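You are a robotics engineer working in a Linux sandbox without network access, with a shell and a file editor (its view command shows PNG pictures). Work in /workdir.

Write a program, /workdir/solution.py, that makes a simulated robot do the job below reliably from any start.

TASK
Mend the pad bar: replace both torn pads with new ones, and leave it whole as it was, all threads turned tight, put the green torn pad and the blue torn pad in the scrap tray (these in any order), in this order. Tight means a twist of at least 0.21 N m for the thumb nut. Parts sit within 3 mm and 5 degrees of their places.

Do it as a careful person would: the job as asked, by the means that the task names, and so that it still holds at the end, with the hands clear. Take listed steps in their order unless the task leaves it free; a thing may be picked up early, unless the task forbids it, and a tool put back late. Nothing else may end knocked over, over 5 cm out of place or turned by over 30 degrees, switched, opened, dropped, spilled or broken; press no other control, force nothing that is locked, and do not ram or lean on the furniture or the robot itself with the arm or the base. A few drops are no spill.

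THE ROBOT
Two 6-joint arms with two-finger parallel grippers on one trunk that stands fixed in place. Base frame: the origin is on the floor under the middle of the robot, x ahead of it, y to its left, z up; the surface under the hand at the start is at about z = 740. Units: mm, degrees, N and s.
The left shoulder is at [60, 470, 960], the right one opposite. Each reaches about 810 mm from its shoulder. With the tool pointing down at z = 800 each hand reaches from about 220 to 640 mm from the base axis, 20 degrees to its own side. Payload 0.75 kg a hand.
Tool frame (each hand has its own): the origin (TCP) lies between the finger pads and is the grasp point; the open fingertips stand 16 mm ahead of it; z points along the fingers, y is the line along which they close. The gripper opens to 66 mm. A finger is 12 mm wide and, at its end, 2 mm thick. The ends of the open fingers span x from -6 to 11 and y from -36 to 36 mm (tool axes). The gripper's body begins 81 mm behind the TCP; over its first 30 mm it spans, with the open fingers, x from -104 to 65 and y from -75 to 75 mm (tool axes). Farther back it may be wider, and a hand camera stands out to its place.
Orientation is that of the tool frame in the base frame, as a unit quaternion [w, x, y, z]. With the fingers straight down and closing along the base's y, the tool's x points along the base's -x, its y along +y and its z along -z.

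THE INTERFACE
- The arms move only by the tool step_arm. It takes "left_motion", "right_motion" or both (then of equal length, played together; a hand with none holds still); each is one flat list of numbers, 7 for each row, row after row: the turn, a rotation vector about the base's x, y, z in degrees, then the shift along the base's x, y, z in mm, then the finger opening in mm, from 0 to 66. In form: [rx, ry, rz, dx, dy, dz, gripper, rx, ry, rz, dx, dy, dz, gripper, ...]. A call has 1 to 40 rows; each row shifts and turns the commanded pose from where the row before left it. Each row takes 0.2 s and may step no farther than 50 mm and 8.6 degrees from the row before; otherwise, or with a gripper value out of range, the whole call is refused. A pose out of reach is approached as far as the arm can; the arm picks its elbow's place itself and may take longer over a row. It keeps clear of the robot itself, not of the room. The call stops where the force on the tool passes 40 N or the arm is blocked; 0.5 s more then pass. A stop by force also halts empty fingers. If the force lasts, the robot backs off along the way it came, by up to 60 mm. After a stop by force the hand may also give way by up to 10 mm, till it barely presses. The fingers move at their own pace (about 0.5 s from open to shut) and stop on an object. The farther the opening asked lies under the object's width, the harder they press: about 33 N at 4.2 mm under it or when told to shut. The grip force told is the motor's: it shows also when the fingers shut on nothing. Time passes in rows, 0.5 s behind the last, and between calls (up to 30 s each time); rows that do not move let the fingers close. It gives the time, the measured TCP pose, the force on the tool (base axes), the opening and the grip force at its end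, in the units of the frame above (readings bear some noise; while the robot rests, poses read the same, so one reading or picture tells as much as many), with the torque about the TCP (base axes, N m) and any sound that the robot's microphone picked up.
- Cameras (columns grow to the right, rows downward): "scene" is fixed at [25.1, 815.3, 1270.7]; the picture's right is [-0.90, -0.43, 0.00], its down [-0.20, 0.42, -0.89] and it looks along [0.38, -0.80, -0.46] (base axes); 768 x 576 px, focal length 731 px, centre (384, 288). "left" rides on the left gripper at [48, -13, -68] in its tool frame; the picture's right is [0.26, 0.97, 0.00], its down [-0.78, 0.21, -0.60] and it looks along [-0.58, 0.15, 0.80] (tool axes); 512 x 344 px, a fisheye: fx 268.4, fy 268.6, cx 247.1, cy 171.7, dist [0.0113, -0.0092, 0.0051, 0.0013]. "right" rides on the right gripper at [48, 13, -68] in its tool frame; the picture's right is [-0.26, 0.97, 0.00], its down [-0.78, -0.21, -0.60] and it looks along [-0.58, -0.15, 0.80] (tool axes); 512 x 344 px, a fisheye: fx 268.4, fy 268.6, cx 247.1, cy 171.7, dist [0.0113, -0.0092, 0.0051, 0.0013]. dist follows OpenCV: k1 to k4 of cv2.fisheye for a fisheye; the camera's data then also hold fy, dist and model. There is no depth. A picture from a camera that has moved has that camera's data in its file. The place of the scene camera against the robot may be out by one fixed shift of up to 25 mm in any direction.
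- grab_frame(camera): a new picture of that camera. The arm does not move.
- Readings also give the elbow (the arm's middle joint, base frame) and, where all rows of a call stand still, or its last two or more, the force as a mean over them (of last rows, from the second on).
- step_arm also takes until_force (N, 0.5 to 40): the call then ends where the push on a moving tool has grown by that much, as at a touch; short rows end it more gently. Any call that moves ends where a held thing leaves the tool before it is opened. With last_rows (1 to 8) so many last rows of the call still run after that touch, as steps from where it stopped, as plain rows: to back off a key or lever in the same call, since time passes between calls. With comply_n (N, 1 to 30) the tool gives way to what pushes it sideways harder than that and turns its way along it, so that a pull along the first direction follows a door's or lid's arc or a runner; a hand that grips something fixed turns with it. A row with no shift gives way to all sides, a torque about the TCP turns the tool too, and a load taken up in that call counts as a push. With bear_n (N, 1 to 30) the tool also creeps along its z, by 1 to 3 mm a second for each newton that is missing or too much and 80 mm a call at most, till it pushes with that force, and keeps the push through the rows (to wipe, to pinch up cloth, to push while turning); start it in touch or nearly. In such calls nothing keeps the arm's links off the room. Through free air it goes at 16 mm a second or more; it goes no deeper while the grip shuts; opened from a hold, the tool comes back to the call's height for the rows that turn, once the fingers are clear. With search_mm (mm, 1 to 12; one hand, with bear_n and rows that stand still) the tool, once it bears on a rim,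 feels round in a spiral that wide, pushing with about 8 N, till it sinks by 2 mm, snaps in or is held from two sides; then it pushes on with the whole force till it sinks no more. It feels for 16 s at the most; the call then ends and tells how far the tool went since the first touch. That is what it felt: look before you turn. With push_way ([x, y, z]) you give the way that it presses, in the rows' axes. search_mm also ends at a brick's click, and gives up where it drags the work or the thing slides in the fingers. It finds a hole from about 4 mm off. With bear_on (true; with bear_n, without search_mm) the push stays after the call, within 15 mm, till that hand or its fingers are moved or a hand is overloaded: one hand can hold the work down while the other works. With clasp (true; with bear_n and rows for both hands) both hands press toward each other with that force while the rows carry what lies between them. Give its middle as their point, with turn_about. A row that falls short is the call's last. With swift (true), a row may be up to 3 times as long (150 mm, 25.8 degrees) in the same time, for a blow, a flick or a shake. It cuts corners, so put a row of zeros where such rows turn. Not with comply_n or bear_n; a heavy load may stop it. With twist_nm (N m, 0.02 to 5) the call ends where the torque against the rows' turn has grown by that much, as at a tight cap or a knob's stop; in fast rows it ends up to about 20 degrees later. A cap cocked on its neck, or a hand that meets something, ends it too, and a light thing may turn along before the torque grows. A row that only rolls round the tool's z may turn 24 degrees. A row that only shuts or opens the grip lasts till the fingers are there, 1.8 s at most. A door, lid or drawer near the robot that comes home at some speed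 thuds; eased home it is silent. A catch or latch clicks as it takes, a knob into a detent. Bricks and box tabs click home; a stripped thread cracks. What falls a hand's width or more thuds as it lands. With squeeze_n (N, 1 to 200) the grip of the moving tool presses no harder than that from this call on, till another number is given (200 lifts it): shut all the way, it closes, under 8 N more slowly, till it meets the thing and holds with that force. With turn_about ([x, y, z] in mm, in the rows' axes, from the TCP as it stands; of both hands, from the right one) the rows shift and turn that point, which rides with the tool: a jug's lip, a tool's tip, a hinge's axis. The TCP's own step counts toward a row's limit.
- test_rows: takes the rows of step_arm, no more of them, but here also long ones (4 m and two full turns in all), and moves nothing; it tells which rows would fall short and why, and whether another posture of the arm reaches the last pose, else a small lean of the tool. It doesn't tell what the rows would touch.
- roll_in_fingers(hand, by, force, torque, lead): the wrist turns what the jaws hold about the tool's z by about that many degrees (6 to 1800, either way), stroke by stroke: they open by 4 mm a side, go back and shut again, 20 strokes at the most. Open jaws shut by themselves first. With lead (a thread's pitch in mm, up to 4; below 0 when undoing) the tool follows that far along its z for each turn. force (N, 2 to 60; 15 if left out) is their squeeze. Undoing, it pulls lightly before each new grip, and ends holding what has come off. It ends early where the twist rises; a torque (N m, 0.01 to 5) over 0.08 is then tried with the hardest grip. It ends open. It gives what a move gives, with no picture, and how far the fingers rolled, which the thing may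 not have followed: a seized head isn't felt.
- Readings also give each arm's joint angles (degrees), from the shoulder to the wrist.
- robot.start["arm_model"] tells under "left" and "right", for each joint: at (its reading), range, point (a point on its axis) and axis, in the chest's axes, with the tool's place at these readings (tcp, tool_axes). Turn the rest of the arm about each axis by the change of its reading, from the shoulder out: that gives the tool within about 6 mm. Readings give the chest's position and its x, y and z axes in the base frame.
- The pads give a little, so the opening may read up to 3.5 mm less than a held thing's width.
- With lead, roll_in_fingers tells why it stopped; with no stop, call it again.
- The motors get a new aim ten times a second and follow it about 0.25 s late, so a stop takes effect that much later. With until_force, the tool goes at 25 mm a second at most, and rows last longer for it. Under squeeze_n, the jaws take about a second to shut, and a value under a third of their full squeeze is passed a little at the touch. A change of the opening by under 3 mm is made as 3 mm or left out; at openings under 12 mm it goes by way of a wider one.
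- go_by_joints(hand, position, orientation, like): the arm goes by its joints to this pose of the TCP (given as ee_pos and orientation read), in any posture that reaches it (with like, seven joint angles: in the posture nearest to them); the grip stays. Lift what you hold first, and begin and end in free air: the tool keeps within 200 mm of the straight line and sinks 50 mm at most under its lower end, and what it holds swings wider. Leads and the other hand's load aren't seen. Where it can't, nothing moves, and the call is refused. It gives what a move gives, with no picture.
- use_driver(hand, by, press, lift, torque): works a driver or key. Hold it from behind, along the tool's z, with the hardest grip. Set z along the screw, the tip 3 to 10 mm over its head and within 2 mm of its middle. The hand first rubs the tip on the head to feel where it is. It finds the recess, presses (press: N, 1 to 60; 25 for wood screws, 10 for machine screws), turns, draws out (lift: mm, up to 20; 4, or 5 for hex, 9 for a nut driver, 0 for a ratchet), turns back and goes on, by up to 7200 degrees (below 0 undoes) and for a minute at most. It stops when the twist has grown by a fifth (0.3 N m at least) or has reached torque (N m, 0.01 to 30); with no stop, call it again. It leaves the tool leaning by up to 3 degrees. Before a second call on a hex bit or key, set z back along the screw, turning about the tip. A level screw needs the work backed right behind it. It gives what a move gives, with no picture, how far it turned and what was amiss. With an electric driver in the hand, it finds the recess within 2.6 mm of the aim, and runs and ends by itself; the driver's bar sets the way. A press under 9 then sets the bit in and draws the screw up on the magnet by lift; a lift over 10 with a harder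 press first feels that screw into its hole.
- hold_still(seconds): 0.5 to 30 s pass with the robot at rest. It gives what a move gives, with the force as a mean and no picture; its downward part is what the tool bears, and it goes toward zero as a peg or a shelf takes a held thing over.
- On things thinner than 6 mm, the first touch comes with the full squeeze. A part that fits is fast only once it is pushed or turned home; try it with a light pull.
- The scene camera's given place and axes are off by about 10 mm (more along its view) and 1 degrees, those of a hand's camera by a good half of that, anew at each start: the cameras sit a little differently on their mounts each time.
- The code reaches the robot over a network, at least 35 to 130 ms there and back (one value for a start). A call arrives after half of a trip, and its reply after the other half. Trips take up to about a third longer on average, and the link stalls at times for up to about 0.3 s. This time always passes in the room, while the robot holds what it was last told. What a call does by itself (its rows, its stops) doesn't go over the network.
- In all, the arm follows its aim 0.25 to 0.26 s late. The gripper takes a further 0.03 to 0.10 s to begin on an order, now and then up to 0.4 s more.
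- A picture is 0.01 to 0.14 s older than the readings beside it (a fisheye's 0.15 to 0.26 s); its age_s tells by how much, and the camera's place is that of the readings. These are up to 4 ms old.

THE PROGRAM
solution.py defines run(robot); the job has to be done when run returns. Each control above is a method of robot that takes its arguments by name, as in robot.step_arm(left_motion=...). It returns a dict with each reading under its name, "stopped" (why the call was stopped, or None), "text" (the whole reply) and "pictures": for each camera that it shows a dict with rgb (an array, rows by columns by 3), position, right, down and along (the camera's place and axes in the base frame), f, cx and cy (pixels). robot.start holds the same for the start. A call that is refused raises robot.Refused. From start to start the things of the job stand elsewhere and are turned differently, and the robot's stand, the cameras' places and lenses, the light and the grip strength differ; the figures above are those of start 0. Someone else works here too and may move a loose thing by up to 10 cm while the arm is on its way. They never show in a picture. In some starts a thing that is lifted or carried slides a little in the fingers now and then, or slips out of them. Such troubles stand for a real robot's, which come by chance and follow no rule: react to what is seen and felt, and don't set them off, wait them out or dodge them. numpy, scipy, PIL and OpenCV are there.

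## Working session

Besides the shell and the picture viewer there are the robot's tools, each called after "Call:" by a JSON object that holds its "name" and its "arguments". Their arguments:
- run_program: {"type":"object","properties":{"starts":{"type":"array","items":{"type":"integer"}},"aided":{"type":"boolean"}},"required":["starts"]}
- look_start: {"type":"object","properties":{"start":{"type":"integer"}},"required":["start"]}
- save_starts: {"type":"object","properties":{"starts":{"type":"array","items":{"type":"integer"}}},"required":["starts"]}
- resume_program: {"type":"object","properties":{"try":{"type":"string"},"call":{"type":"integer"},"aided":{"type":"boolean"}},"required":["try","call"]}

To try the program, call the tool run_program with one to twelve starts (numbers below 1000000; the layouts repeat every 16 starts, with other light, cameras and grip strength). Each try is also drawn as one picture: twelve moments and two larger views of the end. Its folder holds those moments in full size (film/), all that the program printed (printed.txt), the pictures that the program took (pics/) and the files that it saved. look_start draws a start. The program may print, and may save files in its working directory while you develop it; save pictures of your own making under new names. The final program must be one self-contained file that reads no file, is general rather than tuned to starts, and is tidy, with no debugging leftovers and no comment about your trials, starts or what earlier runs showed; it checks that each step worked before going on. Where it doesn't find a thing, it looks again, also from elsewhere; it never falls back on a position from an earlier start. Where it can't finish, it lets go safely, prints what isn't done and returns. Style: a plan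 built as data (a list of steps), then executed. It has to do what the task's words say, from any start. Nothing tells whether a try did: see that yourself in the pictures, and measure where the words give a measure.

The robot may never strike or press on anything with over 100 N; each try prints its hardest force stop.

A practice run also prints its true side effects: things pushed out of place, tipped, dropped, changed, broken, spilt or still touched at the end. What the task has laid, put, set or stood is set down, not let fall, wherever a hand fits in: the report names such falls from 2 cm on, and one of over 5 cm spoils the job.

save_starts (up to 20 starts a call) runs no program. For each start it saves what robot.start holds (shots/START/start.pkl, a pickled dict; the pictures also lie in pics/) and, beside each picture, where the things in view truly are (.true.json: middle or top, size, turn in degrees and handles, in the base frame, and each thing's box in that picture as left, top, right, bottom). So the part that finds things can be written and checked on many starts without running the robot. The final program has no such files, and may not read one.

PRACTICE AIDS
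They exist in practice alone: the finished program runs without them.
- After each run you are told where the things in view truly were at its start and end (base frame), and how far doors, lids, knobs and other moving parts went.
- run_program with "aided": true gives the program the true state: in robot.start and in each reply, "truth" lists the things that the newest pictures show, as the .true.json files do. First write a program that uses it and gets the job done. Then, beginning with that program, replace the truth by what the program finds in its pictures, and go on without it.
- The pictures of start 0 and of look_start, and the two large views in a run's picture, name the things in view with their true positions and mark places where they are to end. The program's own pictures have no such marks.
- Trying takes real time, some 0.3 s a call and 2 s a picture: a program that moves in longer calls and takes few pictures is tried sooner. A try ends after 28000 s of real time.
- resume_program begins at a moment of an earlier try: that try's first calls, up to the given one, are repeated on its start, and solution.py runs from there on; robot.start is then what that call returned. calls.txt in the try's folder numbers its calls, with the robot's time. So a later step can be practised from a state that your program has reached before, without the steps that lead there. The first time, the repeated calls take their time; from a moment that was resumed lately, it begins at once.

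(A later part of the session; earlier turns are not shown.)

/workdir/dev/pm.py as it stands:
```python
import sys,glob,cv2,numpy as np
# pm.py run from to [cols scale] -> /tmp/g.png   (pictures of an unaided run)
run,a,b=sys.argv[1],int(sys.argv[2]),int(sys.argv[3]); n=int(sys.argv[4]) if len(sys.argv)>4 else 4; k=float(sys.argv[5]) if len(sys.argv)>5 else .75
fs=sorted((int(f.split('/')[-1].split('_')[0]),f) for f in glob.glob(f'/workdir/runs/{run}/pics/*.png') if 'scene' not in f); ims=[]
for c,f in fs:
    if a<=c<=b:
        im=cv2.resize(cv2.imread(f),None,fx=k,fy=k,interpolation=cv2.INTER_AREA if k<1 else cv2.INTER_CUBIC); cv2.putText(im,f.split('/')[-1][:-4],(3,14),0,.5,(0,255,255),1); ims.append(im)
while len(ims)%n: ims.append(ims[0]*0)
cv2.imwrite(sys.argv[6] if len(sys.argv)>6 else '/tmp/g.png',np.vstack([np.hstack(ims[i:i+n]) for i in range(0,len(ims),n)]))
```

```bash
cd /workdir && sed -n 1480,1972p solution.py
```

```text
        thing, axes = arm.load, yawed(heading(view.hand[:3, 1]) - 90)[:3, :3]
        spread = np.array([.8, .6, 3, 1.5, 1.5 if thing.kind is SPACER else 4, 10 if thing.kind is NUT else 3])
        for wider in (1, 4):
            T = self.bench.refit(thing, view, view.hand @ arm.caught, spread * wider, axes)
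            if T is not None:
                arm.hold = inv(view.hand) @ T
                if abs(gap(arm.caught, arm.hold)).max() > 3:
                    arm.caught = arm.hold
                return True
            if thing.kind is SPACER:
                break
        return False

    def look(self, arm):
        """Takes a picture in free air, and learns from it where the hand is and how its load sits in it."""
        view = arm.look()
        if arm.load:
            self.check_hold(arm, view)
        self.bench.localise(view)
        return view

    def gauge(self, arm):
        """The pose of a load that may be touching the bar."""
        view = arm.look()
        self.check_hold(arm, view)
        return self.bench.flex(view) @ view.hand @ arm.hold

    def sweep(self, arm):
        """Pictures of the table from an arm's lookouts, which lie a little differently each time."""
        swing, roll = ((0, 0), (7, 30), (3, -30))[self.sweeps // len(self.arms) % 3]
        self.sweeps += 1
        views = []
        for posture in LOOKOUTS + (swing, 0, 0, 0, 0, roll):
            self.travel(arm, posture)
            views.append(arm.look())
        return views

    def peer(self, arm, point, height, turn, back=0.0):
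        """Looks at a point from above and from so far back, with the hand turned so far from straight ahead."""
        self.hover(arm, shift(*point) @ yawed(heading(point - arm.shoulder) + turn) @ pose(DOWN, -X * back), height)
        return self.look(arm)

    def nearest_arm(self, thing):
        return min(self.arms, key=lambda arm: abs(norm(thing.middle - arm.shoulder) - 400))

    def circle(self, thing, height):
        """Pictures of a thing's place from three sides, as far as there is room for them."""
        views, point = [], np.r_[thing.middle[:2], TABLE_Z]
        for turn in (-85, 0, 85):
            with suppress(NoWay):
                views.append(self.peer(self.nearest_arm(thing), point, height, turn, height * .45))
        return views

    def locate(self, thing, view):
        """Finds a thing that was left standing on the table in a picture of its place."""
        if not (self.bench.find(thing, [view], 25) or self.bench.find(thing, [view], 140)):
            thing.put(thing.T, LOST)
            raise Trouble(f"the {thing.name} is not where it was")
        for _, T in self.bench.rank(thing, [view], [thing.T, *SPACER.tipped(thing.T)]) if thing.kind is SPACER else ():
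            if tilt(T) > 45:
                thing.put(T, LOST)
                raise Trouble(f"the {thing.name} has fallen over")

    def feel(self, spacer):
        """Feels whether a lost spacer has dropped round its stud, where it hardly shows."""
        last = spacer.T
        spacer.put(self.bench.seat(spacer), IN_BAR)
        try:
            arm, G, _ = self.bench.route(spacer, [])
            self.hover(arm, spacer.T @ G, 50)
            self.look(arm)
            self.descend(arm, spacer, spacer.T @ G)
            self.pinch(arm, spacer, spacer.T @ G)
            self.release(arm, spacer)
        except Trouble:
            spacer.put(last, LOST)
            self.let_go()

    def leads(self, thing):
        """Where a lost thing may be: first round where it was, then anywhere."""
        yield from self.bench.discover(thing, self.circle(thing, 190), 150)[:2]
        yield from self.bench.discover(thing, [view for arm in self.arms for view in self.sweep(arm)])[:3]

    def hunt(self, thing):
        """Has a close look at each place where a lost thing may be, till one leaves no doubt."""
        last, best = thing.T, (0, None)
        for _, lead in self.leads(thing):
            thing.put(lead, ASTRAY)
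            try:
                best = max([best, *self.bench.discover(thing, self.circle(thing, 110), 25)], key=lambda find: find[0])
            finally:
                thing.put(last, LOST)
            if best[0] > SURE:
                break
        if best[1] is None:
            raise Trouble(f"the {thing.name} is nowhere to be seen")
        self.bench.judge(thing, best[1])

    def check_seat(self, thing, view):
        """Measures a part in the bar; gives whether it sits as it should.

        A spacer mirrors the plate and hardly shows, but it cannot be at its seat other than round its stud.
        """
        kind, seat = thing.kind, self.bench.seat(thing)
        spread = [1.5, 1.5, 3, 2, 2, 10 if kind is NUT else 1.5]
        T = thing.T if kind is SPACER else self.bench.refit(thing, view, thing.T, spread)
        if T is None:
            thing.put(thing.T, LOST)
            raise Trouble(f"the {thing.name} is not in the bar")
        off = T[:3, 3] - seat[:3, 3]
        seated = off[2] < kind.slack[1] and norm(off[:2]) < kind.slack[2] and tilt(T) < 1.5 + 50 / kind.radius
        thing.put(level(T, seat[2, 3]) if seated else T, IN_BAR)
        thing.firm = seated and kind not in (NUT, SPACER)
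        return seated

    def survey(self):
        """Calibrates each hand's camera, ties each arm to the bar and finds all loose things."""
        views, self.out, self.bench.floor = [], list(self.arms), None
        self.retire(*self.arms)
        for thing in self.things.values():
            thing.put(None, LOST)
        for arm in self.arms:
            arm.errors, arm.doubt = np.zeros_like(arm.errors), DOUBT
        for arm in self.arms:
            for posture in LOOKOUTS[[2, 1, 3, 4]]:
                self.travel(arm, posture)
                if arm.calibrate_camera():
                    break
            else:
                raise Trouble(f"the {arm.side} camera does not see its fingers")
            own = self.sweep(arm)
            if self.bench.align(own) < 2:
                raise Trouble(f"the {arm.side} camera does not find the bar")
            views += own
            if not self.bench.find(self.things["leaflet"], views):
                raise Trouble("the leaflet is nowhere to be seen")
            for y, height, turn in ((0, 190, 0), (60, 140, 70), (-60, 140, -70)):
                views.append(self.peer(arm, apply(self.bench.bar.T, (0, y + 40 * arm.outward, 0)), height, turn))
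        self.bench.recentre()
        for name in ("tray", "new green pad", "new blue pad"):
            if not self.bench.find(self.things[name], views):
                views += [view for arm in self.arms for view in self.sweep(arm)]
                if not self.bench.find(self.things[name], views):
                    raise Trouble(f"the {name} is nowhere to be seen")
        self.bench.map_floor(views)
        self.bench.keep_place(self.things["plate"])

    # ---- taking and putting

    def descend(self, arm, thing, hand):
        """Brings the open fingers down round the thing."""
        kind = thing.kind
        far = 30 if thing.place == ASTRAY else min(kind.height - kind.pinch[2], 18) + 20 - kind.pinch[1]
        arm.grip(self.bench.opening(thing, thing.T))
        arm.approach(shift(*upward(hand) * far) @ hand, 2)
        arm.move(hand, 4, free=False)
        arm.approach(hand, 1.5, 3, 4)
        if norm(arm.p - hand[:3, 3]) > (6 if thing.place == ASTRAY else 4):
            raise Trouble(f"the fingers do not get round the {thing.name}")

    def pinch(self, arm, thing, hand):
        """Closes the fingers, which are about at the hand's pose, on the thing."""
        arm.hold = arm.caught = shift(y=-(inv(arm.T) @ hand)[1, 3]) @ inv(arm.T) @ thing.T
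        arm.grip(0)
        arm.pinched = arm.width
        low, high = (SHUT, OPEN) if thing.place == ASTRAY else thing.kind.width
        if not low < arm.width < high:
            thing.put(thing.T, thing.place if thing.place == IN_BAR else LOST)
            raise Trouble(f"the fingers did not close on the {thing.name}")

    def take(self, thing, goals):
        """Picks a thing up; gives the arm and where it is to take it: to one of the goals, or on the way to them."""
        for _ in range(5):
            arm, G, end = self.bench.route(thing, goals(thing))
            was = thing.T
            self.hover(arm, was @ G, 50)
            (self.check_seat if thing.place == IN_BAR else self.locate)(thing, self.look(arm))
            moved = gap(was, thing.T)
            if norm(moved[:3]) < 8 and norm(moved[3:]) < 6:
                break
        else:
            raise Trouble(f"the {thing.name} does not stay where it is seen")
        self.descend(arm, thing, thing.T @ G)
        self.pinch(arm, thing, thing.T @ G)
        if not self.pull(arm, thing):
            raise Trouble(f"the {thing.name} is stuck")
        return arm, end

    def pull(self, arm, thing):
        """Lifts what the fingers have closed on straight up, till it is free; lowers it again if it sticks."""
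        start, rise = arm.T, self.bench.rise(thing, thing.T)
        arm.load, thing.firm = thing, False
        for height in {PLATE: (14, rise), NUT: (rise,)}.get(thing.kind, ()) if thing.place == IN_BAR else ():
            arm.move(shift(z=height) @ start, 3, free=False)
            T = self.gauge(arm)
            if T[2, 3] - thing.T[2, 3] < height - 9 or tilt(T) > tilt(thing.T) + 2 + 150 / thing.kind.radius:
                arm.move(shift(z=-2) @ start, 3, free=False)
                arm.load = None
                return False
        if arm.p[2] < start[2, 3] + rise - 4:
            arm.move(shift(z=rise) @ start, 4, free=False)
        self.lift(arm, 15)
        self.look(arm)
        return True

    def hoist(self, arm):
        """Lifts the load slowly over the studs, whatever it has been caught on."""
        for _ in range(2):
            self.lift(arm, max(TABLE_Z + STUD_TOP + 15 - arm.bottom(), 3), 4)
            self.look(arm)

    def right(self, thing):
        """Picks up a thing that lies astray, and sets it down at a free place."""
        arm, G = self.bench.rescue(thing)
        self.hover(arm, thing.T @ G, 60)
        T = self.bench.refit(thing, self.look(arm), thing.T, [2, 2, 1.5, 2, 2, 2])
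        try:
            if T is None:
                raise Trouble(f"the {thing.name} is not where it was")
            thing.T = T
            self.descend(arm, thing, T @ G)
        except Trouble:
            thing.place = LOST
            raise
        self.pinch(arm, thing, T @ G)
        arm.load = thing
        self.hoist(arm)
        self.park(arm)

    def release(self, arm, thing):
        arm.load = None
        arm.grip(self.bench.opening(thing, thing.T))
        arm.move(shift(*upward(arm.T) * 15) @ arm.T, 5, free=False)
        self.lift(arm, 35)

    def set_down(self, arm, goal, place):
        thing, hand = arm.load, goal @ inv(arm.hold)
        arm.approach(shift(z=8) @ hand, 2.5)
        arm.move(shift(z=-2.5) @ hand, 2.5, free=False)
        if arm.p[2] - hand[2, 3] > 12:
            raise Trouble(f"the {thing.name} does not get down to its place")
        thing.put(goal, place)
        self.release(arm, thing)

    def park(self, arm, spot=None):
        """Sets the load down on the table, at a free place if none is given. One left tipped has to be sought."""
        thing, spot = arm.load, self.bench.landing(arm) if spot is None else spot
        self.hover(arm, spot @ inv(arm.hold), 45)
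        if not self.bench.vacant(self.look(arm), thing, spot):
            raise Trouble(f"something stands where the {thing.name} was to go")
        self.set_down(arm, spot, ON_TABLE if tilt(spot) < 10 else LOST)
        if thing.place == ON_TABLE:
            self.locate(thing, self.look(arm))

    def bring(self, thing, goals):
        """Picks a thing up in a grasp that reaches one of the goals, passing it over the table if need be."""
        for _ in range(4):
            arm, end = self.take(thing, goals)
            if end[2, 3] > TABLE_Z:
                return arm, end
            self.park(arm, end)
        raise Trouble(f"the {thing.name} cannot be brought any nearer")

    def insert(self, arm, goal):
        """Lowers the load into its seat, lifting it and aiming anew whenever it lands on a rim."""
        thing, entry, drift = arm.load, arm.load.kind.entry, np.zeros(3)
        self.hover(arm, goal @ inv(arm.hold), max(entry + 15, 40))
        for attempt in range(12):
            self.look(arm)
            aim = shift(*rot(Z * 137.5 * attempt) @ X * thing.kind.play * np.sqrt(attempt) / 2) @ goal
            hand = shift(*-drift) @ aim @ inv(arm.hold)
            above, _, beside = np.multiply(thing.kind.slack, 1 + attempt / 14)
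            arm.approach(shift(z=entry + 3.5) @ hand, .7, 4)
            for height in (entry - 8, -4) if entry > 8 else (-4,):
                arm.move(shift(z=height) @ hand, 2 if arm.p[2] > hand[2, 3] + entry - 2 else 4, free=False)
                T = self.gauge(arm)
                off, cocked = (T - goal)[:3, 3], tilt(T) > 1 + 130 / thing.kind.radius
                if cocked or off[2] > max(height + 4.5, above) or norm(off[:2]) > beside + .8:
                    break
            else:
                thing.put(shift(*goal[:3, 3]) @ yawed(heading(T[:3, 0])), IN_BAR)
                return self.release(arm, thing)
            drift[:2] = np.clip(drift + .3 * (T - aim)[:3, 3], -1.5, 1.5)[:2]
            arm.move(shift(z=entry + 12) @ hand, 4, free=False)
        raise Trouble(f"the {thing.name} does not go in")

    # ---- nuts

    def strokes(self, nut, way):
        """Grips a nut on its stud again and again; the way is 1 to undo it and -1 to do it up.

        Each time it yields the arm, a function that turns the nut by so many degrees, and the most that it may turn.
        """
        arm, lean, low, arc = self.bench.sweep(nut)
        first, last = (low, low + arc)[::way]

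        def hand(yaw):
            return shift(*self.bench.seat(nut)[:3, 3] - Z) @ NUT.grasp(yaw, lean)

        def swing(by, press=0.0):
            nonlocal yaw
            if lean:
                steps = np.linspace(yaw, yaw + by, int(abs(by) / 7.5) + 2)[1:]
                arm.follow(arm.postures([hand(step) for step in steps]), free=False, press=press)
            else:
                arm.roll(by)
            yaw += by

        def turn(by):
            swing(way * by, PRESS)
            nut.undone = max(nut.undone + way * by, 0)
            nut.T = shift(*self.bench.seat(nut)[:3, 3]) @ yawed(yaw - 30)

        self.hover(arm, hand(first + way * 30), 45)
        self.check_seat(nut, self.look(arm))
        yaw = first + way * (way * (heading(nut.T[:3, 0]) + 30 - first) % 60)
        self.descend(arm, nut, hand(yaw))
        for _ in range(int(2 * TURNS / arc)):
            nut.T = shift(*self.bench.seat(nut)[:3, 3]) @ yawed(yaw - 30)
            self.pinch(arm, nut, hand(yaw))
            yield arm, turn, abs(last - yaw)
            arm.grip(NUT.opening)
            swing(first - yaw)
            arm.approach(hand(yaw), 2, 2)
        raise Trouble(f"the {nut.name} turns and turns")

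    def unscrew(self, nut):
        for arm, turn, arc in self.strokes(nut, 1) if nut.place == IN_BAR else ():
            turn(arc)
            if nut.undone > FREE and self.pull(arm, nut):
                return self.park(arm)

    def wind(self, nut, arm, turn, arc):
        """Does a nut up by one stroke; gives what share that has in showing it tight.

        A tight nut stops the stroke, or the fingers slip round it, or its lobes push them aside.
        """
        torques, start = [0.0] * 6, arm.T @ arm.hold
        while arc > 1:
            step = min(6 if torques[-1] > BINDING else 20, arc)
            turn(step)
            arc -= step
            torque = arm.torque - nut.drag
            torques.append(torque)
            if torque > TIGHT:
                return 1 / 2
            if np.mean(torques[-6:]) > SLIPPING:
                return 1 / 4
            if torque > BINDING and norm((arm.T @ arm.hold - start)[:2, 3]) > 4:
                return 1 / 8
            if torque < BINDING and nut.undone > TURNS / 4:
                nut.drag += torque / 10
        return 0

    def screw(self, nut, short=0):
        """Does a nut up till it is tight, or till it is so many degrees short of that."""
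        if nut.place != IN_BAR:
            self.fit(nut)
        proof = 0
        for arm, turn, arc in self.strokes(nut, -1):
            proof += self.wind(nut, arm, turn, min(arc, nut.undone - short) if short else arc)
            if proof >= 1 or short and nut.undone < short + 2:
                break
        nut.undone *= proof < 1
        self.release(arm, nut)
        if not self.check_seat(nut, self.look(arm)):
            nut.undone += max((nut.T - self.bench.seat(nut))[2, 3], 0) / THREAD * TURNS
            raise Trouble(f"the {nut.name} has not gone down")

    # ---- the steps

    def remove(self, thing):
        if thing.place == IN_BAR:
            self.park(*self.take(thing, lambda _: []))

    def fit(self, thing):
        """Puts a part into the bar, unless it sits there already. The plate only goes on over four seated pads."""
        if thing.place == IN_BAR:
            if thing.firm or self.check_seat(thing, self.peer(self.nearest_arm(thing), thing.middle, 80, 0, 20)):
                return
        if thing.kind is PLATE:
            self.remove(thing)
            for name in ("new green pad", "red pad", "white pad", "new blue pad"):
                self.fit(self.things[name])
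        thing.undone = TURNS if thing.kind is NUT else 0
        arm, end = self.bring(thing, self.bench.seats)
        self.insert(arm, end)
        if not self.check_seat(thing, self.look(arm)):
            raise Trouble(f"the {thing.name} does not sit right")

    def start(self, nut):
        """One nut alone, done up tight, would lever the plate's other end up."""
        self.screw(nut, short=TURNS / 3)

    def scrap(self, thing):
        if thing.place == IN_TRAY:
            return
        tray = self.things["tray"]
        arm, goal = self.bring(thing, self.bench.tray_places)
        self.hover(arm, goal @ inv(arm.hold), 45)
        T = self.bench.refit(tray, self.look(arm), tray.T, [5, 5, 1, .3, .3, 2])
        if T is None or norm(gap(tray.T, T)) > 15:
            tray.place = LOST
            raise Trouble("the tray is not where it was")
        self.set_down(arm, shift(*(T @ inv(tray.T) @ goal)[:2, 3], goal[2, 3]) @ pose(goal[:3, :3]), IN_TRAY)
        T = self.bench.refit(thing, self.look(arm), level(thing.T, TABLE_Z + TRAY_FLOOR), [4, 4, 3, 2, 2, 5])
        if T is None or not self.bench.in_tray(T):
            thing.place = LOST
            raise Trouble(f"the {thing.name} is not in the tray")
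        thing.T = T

    def let_go(self):
        """Sets down what a hand holds. An empty hand, or one whose load is caught fast, opens and rises clear."""
        for arm in self.out:
            arm.rest()
            thing = arm.load
            if thing and arm.width > .6 * arm.pinched:
                try:
                    self.hoist(arm)
                except Stopped:
                    pass
                else:
                    self.park(arm)
                    continue
            if thing:
                thing.put(arm.T @ arm.hold, LOST)
                arm.load = None
            arm.grip(min(max(arm.opening, arm.width + 10), OPEN))
            self.lift(arm, 40, 5)
            arm.grip(OPEN)

    def recover(self):
        """Frees the hands, finds what is lost and rights what lies astray."""
        self.let_go()
        if self.bench.floor is None:
            return
        if self.things["plate"].place == LOST:
            for thing in self.things.values():
                thing.firm &= thing.kind is BASE
        for thing, _ in product(self.things.values(), range(4)):
            if thing.place == LOST and thing.kind is SPACER and norm((thing.T - self.bench.seat(thing))[:2, 3]) < 30:
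                self.feel(thing)
            if thing.place == LOST:
                self.hunt(thing)
            if thing.place == ASTRAY:
                self.right(thing)
        for thing in self.things.values():
            if thing.place in (LOST, ASTRAY):
                raise Trouble(f"the {thing.name} does not stand up")

    def withdraw(self):
        self.retire(*self.arms)


PLAN = [
    ("survey",),
    ("unscrew", "left nut"), ("remove", "left spacer"), ("unscrew", "right nut"), ("remove", "right spacer"),
    ("remove", "plate"),
    ("remove", "torn green pad"), ("remove", "torn blue pad"),
    ("fit", "new blue pad"), ("fit", "new green pad"),
    ("fit", "plate"), ("fit", "left spacer"), ("fit", "right spacer"),
    ("fit", "right nut"), ("start", "right nut"), ("fit", "left nut"), ("screw", "left nut"), ("screw", "right nut"),
    ("screw", "left nut"),
    ("scrap", "torn green pad"), ("scrap", "torn blue pad"),
    ("withdraw",),
]


def perform(job, step):
    """Does a step, putting things right and trying again where it fails; gives whether it was done."""
    action, *names = step
    for attempt in range(ATTEMPTS):
        job.bench.whim = attempt * .7
        try:
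            if attempt:
                job.recover()
            getattr(job, action)(*[job.things[name] for name in names])
            return True
        except Trouble as trouble:
            print(f"{' '.join(step)}: {trouble}")
    return False


def run(robot):
    job = Job(robot)
    for done, step in enumerate(PLAN):
        if not perform(job, step):
            for action in (job.let_go, job.let_go, job.withdraw):
                with suppress(Trouble):
                    action()
            print("Not done:", ", ".join(" ".join(left) for left in PLAN[done:]))
            return
    print("The pad bar is mended and the torn pads are in the scrap tray.")
```

```bash
cd /workdir && cat > dev/endp.py <<'E'
import sys,glob,cv2,numpy as np,json
# endp.py RUN -> for each start the last hand-camera picture that is centred near each stud
rows=[]
for d in sorted(glob.glob(f'/workdir/runs/{sys.argv[1]}_*')):
    fs=sorted((int(f.split('/')[-1].split('_')[0]),f) for f in glob.glob(d+'/pics/*.png') if 'scene' not in f)
    print(d, len(fs), [f.split('/')[-1][:-4] for _,f in fs[-14:]])
E
python3 dev/endp.py 063; cat runs/063_start222/pics/927_left.json; python3 dev/pm.py 063_start222 890 1200 4 0.75
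```

```text
/workdir/runs/063_start219 116 ['895_left', '920_left', '923_left', '931_left', '935_left', '943_left', '948_right', '957_right', '960_right', '967_right', '970_right', '979_right', '982_right', '990_right']
/workdir/runs/063_start220 153 ['1107_left', '1114_left', '1119_right', '1130_right', '1133_right', '1140_right', '1145_left', '1153_left', '1156_left', '1163_left', '1168_right', '1176_right', '1180_right', '1187_right']
/workdir/runs/063_start222 182 ['1163_left', '1179_left', '1182_left', '1190_left', '1193_left', '1201_left', '1206_right', '1215_right', '1218_right', '1225_right', '1228_right', '1238_right', '1241_right', '1248_right']
/workdir/runs/063_start223 136 ['982_left', '997_left', '1000_left', '1008_left', '1011_left', '1018_left', '1024_right', '1033_right', '1036_right', '1043_right', '1046_right', '1054_right', '1057_right', '1064_right']
/workdir/runs/063_start224 126 ['954_left', '961_left', '966_right', '975_right', '978_right', '985_right', '991_left', '1000_left', '1003_left', '1010_left', '1015_right', '1024_right', '1027_right', '1035_right']
/workdir/runs/063_start225 127 ['938_left', '945_left', '951_right', '961_right', '964_right', '971_right', '976_left', '984_left', '988_left', '995_left', '1000_right', '1009_right', '1012_right', '1019_right']
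/workdir/runs/063_start226 128 ['990_left', '1005_left', '1008_left', '1016_left', '1019_left', '1026_left', '1032_right', '1041_right', '1044_right', '1051_right', '1054_right', '1062_right', '1065_right', '1072_right']
/workdir/runs/063_start227 136 ['1219_left', '1226_left', '1231_right', '1240_right', '1243_right', '1250_right', '1255_left', '1264_left', '1267_left', '1274_left', '1279_right', '1289_right', '1292_right', '1299_right']
/workdir/runs/063_start228 120 ['934_left', '949_left', '952_left', '961_left', '964_left', '971_left', '976_right', '986_right', '989_right', '996_right', '1000_right', '1008_right', '1011_right', '1018_right']
/workdir/runs/063_start229 123 ['979_left', '993_left', '996_left', '1004_left', '1008_left', '1015_left', '1020_right', '1029_right', '1032_right', '1039_right', '1042_right', '1050_right', '1053_right', '1061_right']
/workdir/runs/063_start230 125 ['955_left', '962_left', '967_right', '975_right', '978_right', '985_right', '991_left', '1001_left', '1004_left', '1011_left', '1016_right', '1027_right', '1031_right', '1038_right']
/workdir/runs/063_start233 144 ['1080_left', '1094_left', '1097_left', '1105_left', '1109_left', '1116_left', '1121_right', '1129_right', '1132_right', '1139_right', '1142_right', '1150_right', '1153_right', '1160_right']
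{"position": [448.7, 193.6, 940.3], "right": [-0.9704, -0.2412, -0.0053], "down": [-0.1917, 0.7578, 0.6236], "along": [-0.1465, 0.6062, -0.7817], "f": 268.4, "cx": 247.1, "cy": 171.7, "fy": 268.6, "dist": [0.0113, -0.0092, 0.0051, 0.0013], "model": "fisheye", "age_s": 0.203}
```

View /tmp/g.png

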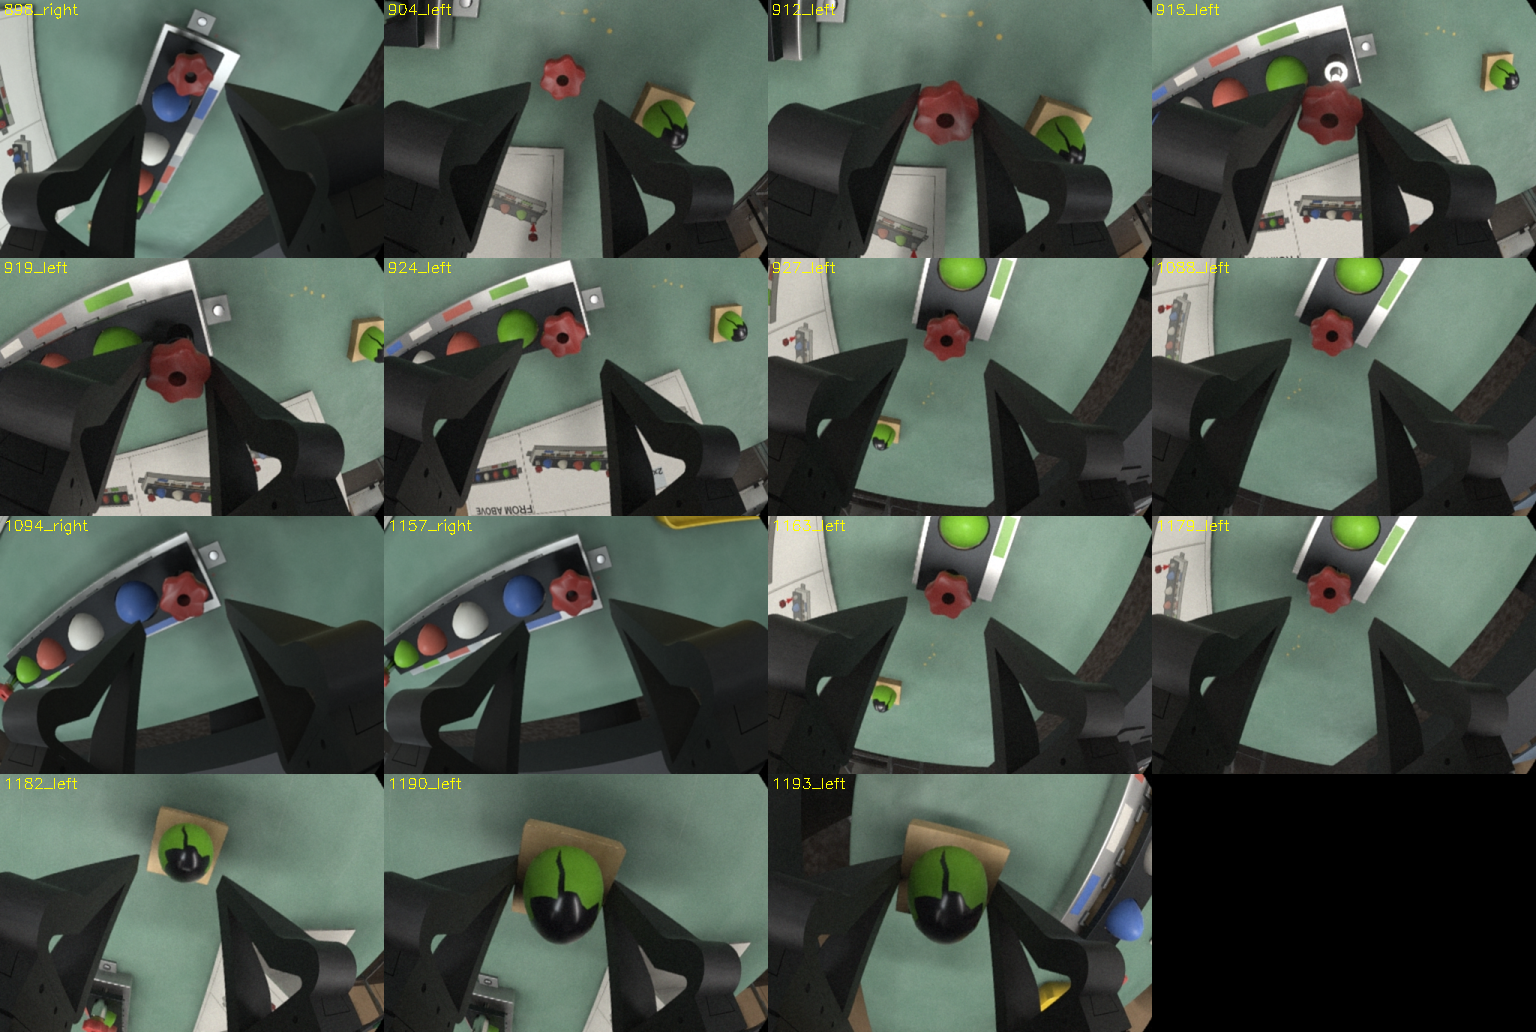

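```bash
cd /workdir && for s in 220 222 223 233; do echo == $s; cat runs/063_start$s/printed.txt; grep -v -E 'step_arm$|grab_frame$|go_by_joints$' runs/063_start$s/calls.txt | head; done; head -5 runs/063_start220/calls.txt; python3 dev/pm.py 063_start220 560 800 6 0.5 /tmp/g.png;  python3 dev/pm.py 063_start222 560 800 6 0.5 /tmp/g2.png
```

```text
== 220
fit left spacer: the left arm stopped: the held thing left the tool
The pad bar is mended and the torn pads are in the scrap tray.
== 222
fit left spacer: the left arm stopped: the held thing left the tool
The pad bar is mended and the torn pads are in the scrap tray.
== 223
fit plate: the left arm stopped: the held thing left the tool
The pad bar is mended and the torn pads are in the scrap tray.
== 233
fit new blue pad: the new blue pad is not where it was
fit new blue pad: no hand can move the new blue pad
fit plate: the left arm stopped: the held thing left the tool
The pad bar is mended and the torn pads are in the scrap tray.
1 5.0 s step_arm
2 5.8 s go_by_joints
3 11.0 s step_arm
4 11.7 s go_by_joints
5 14.9 s step_arm
```

View /tmp/g.png

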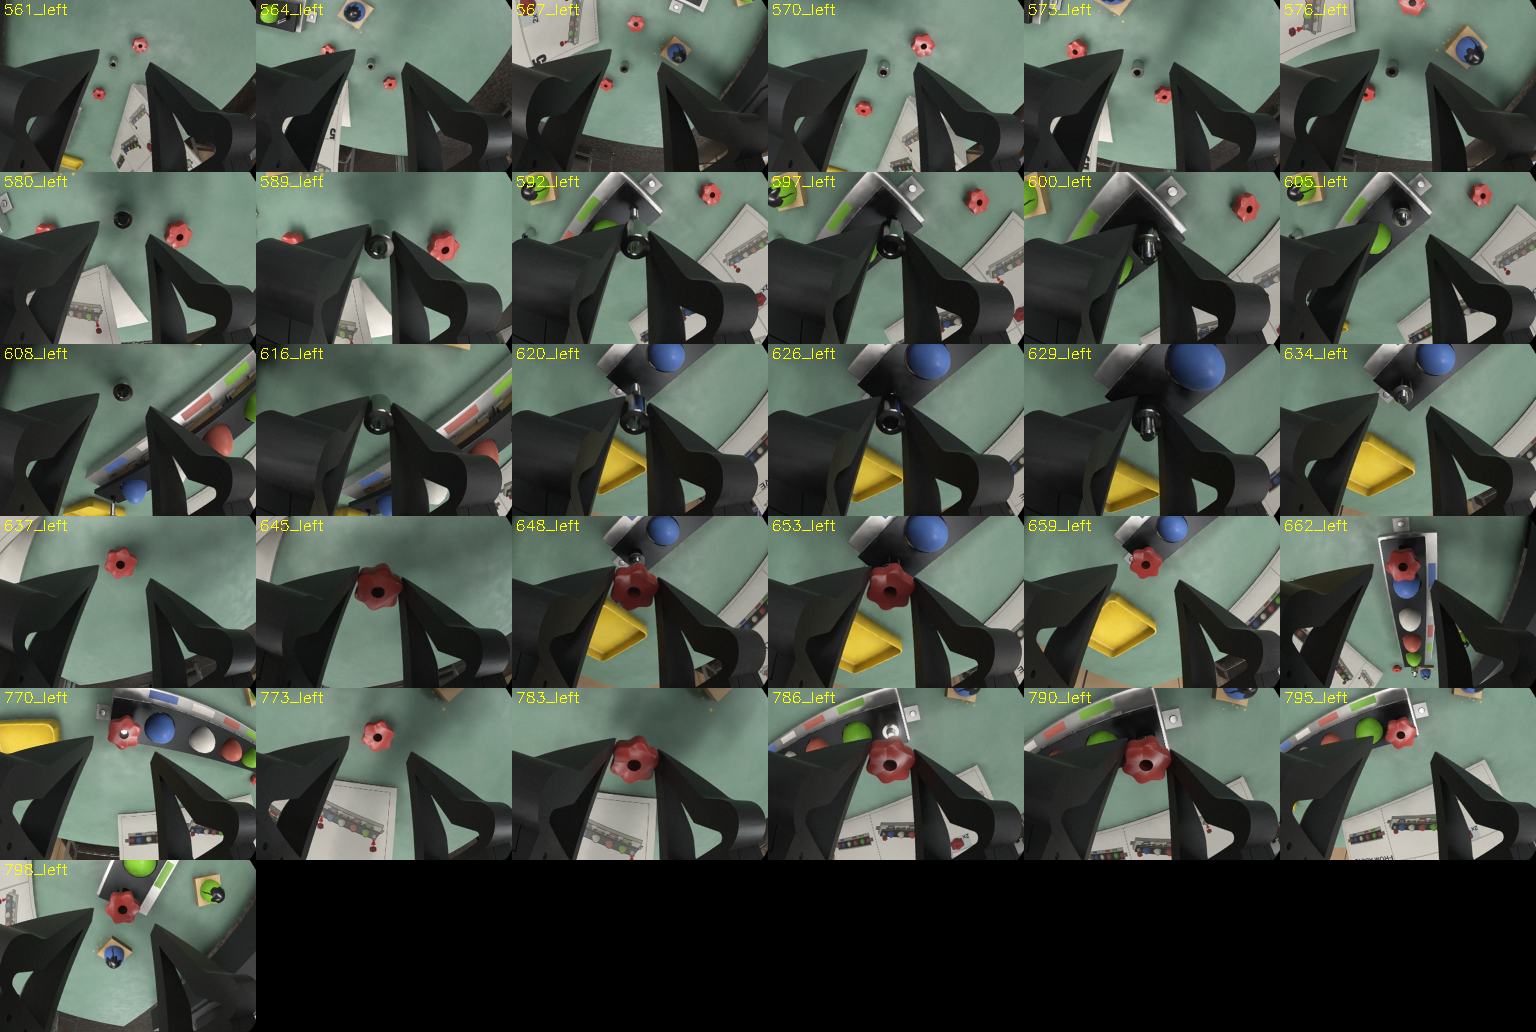

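View /tmp/g2.png

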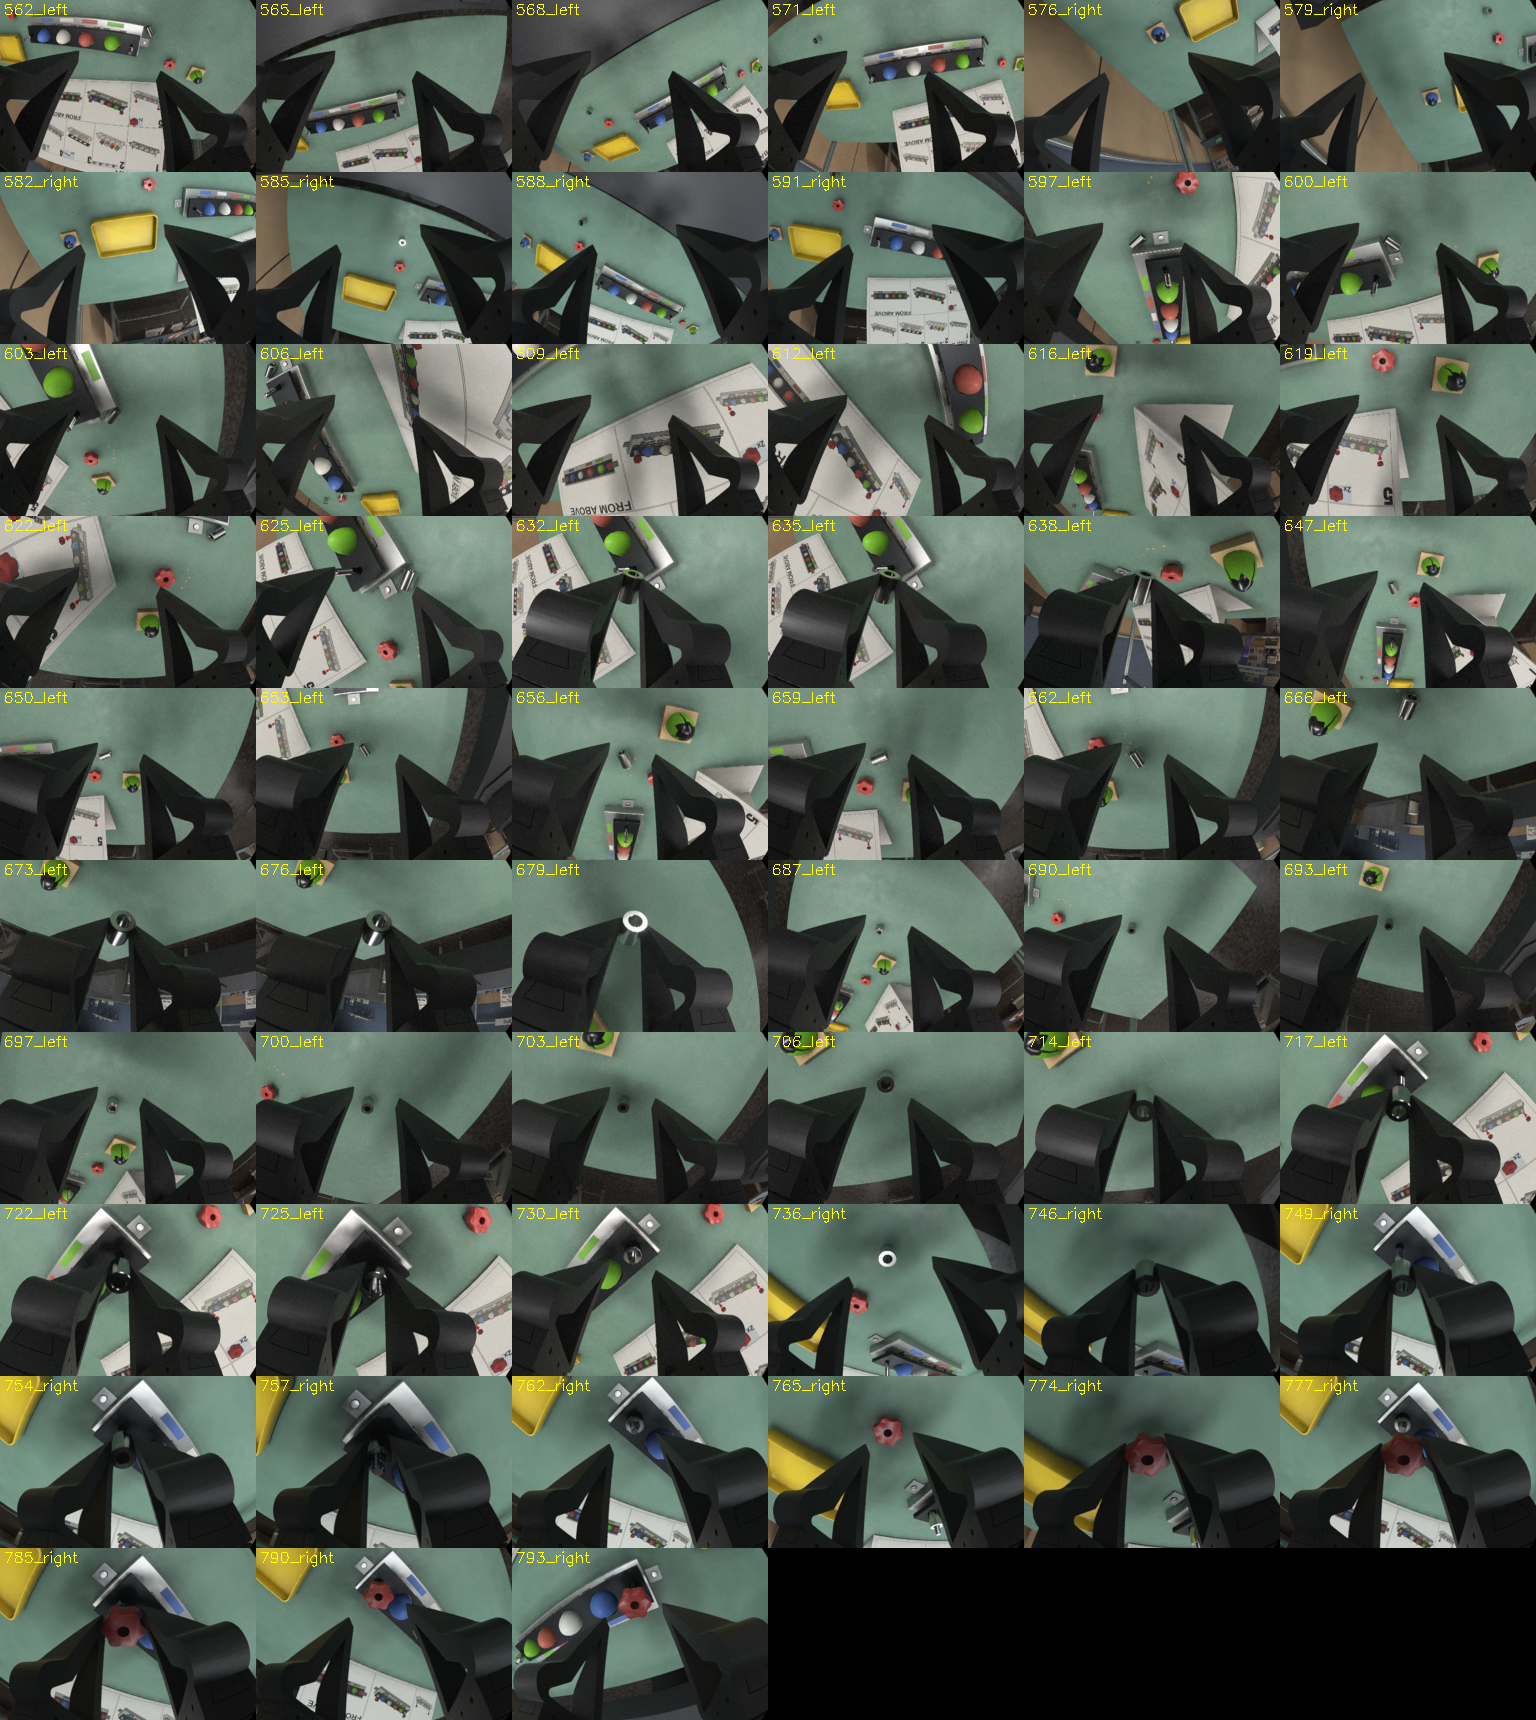

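```bash
cd /workdir && python3 dev/pm.py 063_start223 440 580 6 0.5 /tmp/g.png;  python3 dev/pm.py 063_start233 370 680 8 0.4 /tmp/g2.png; python3 dev/pm.py 063_start220 530 562 4 0.5 /tmp/g3.png
```

```text
(no output)
```

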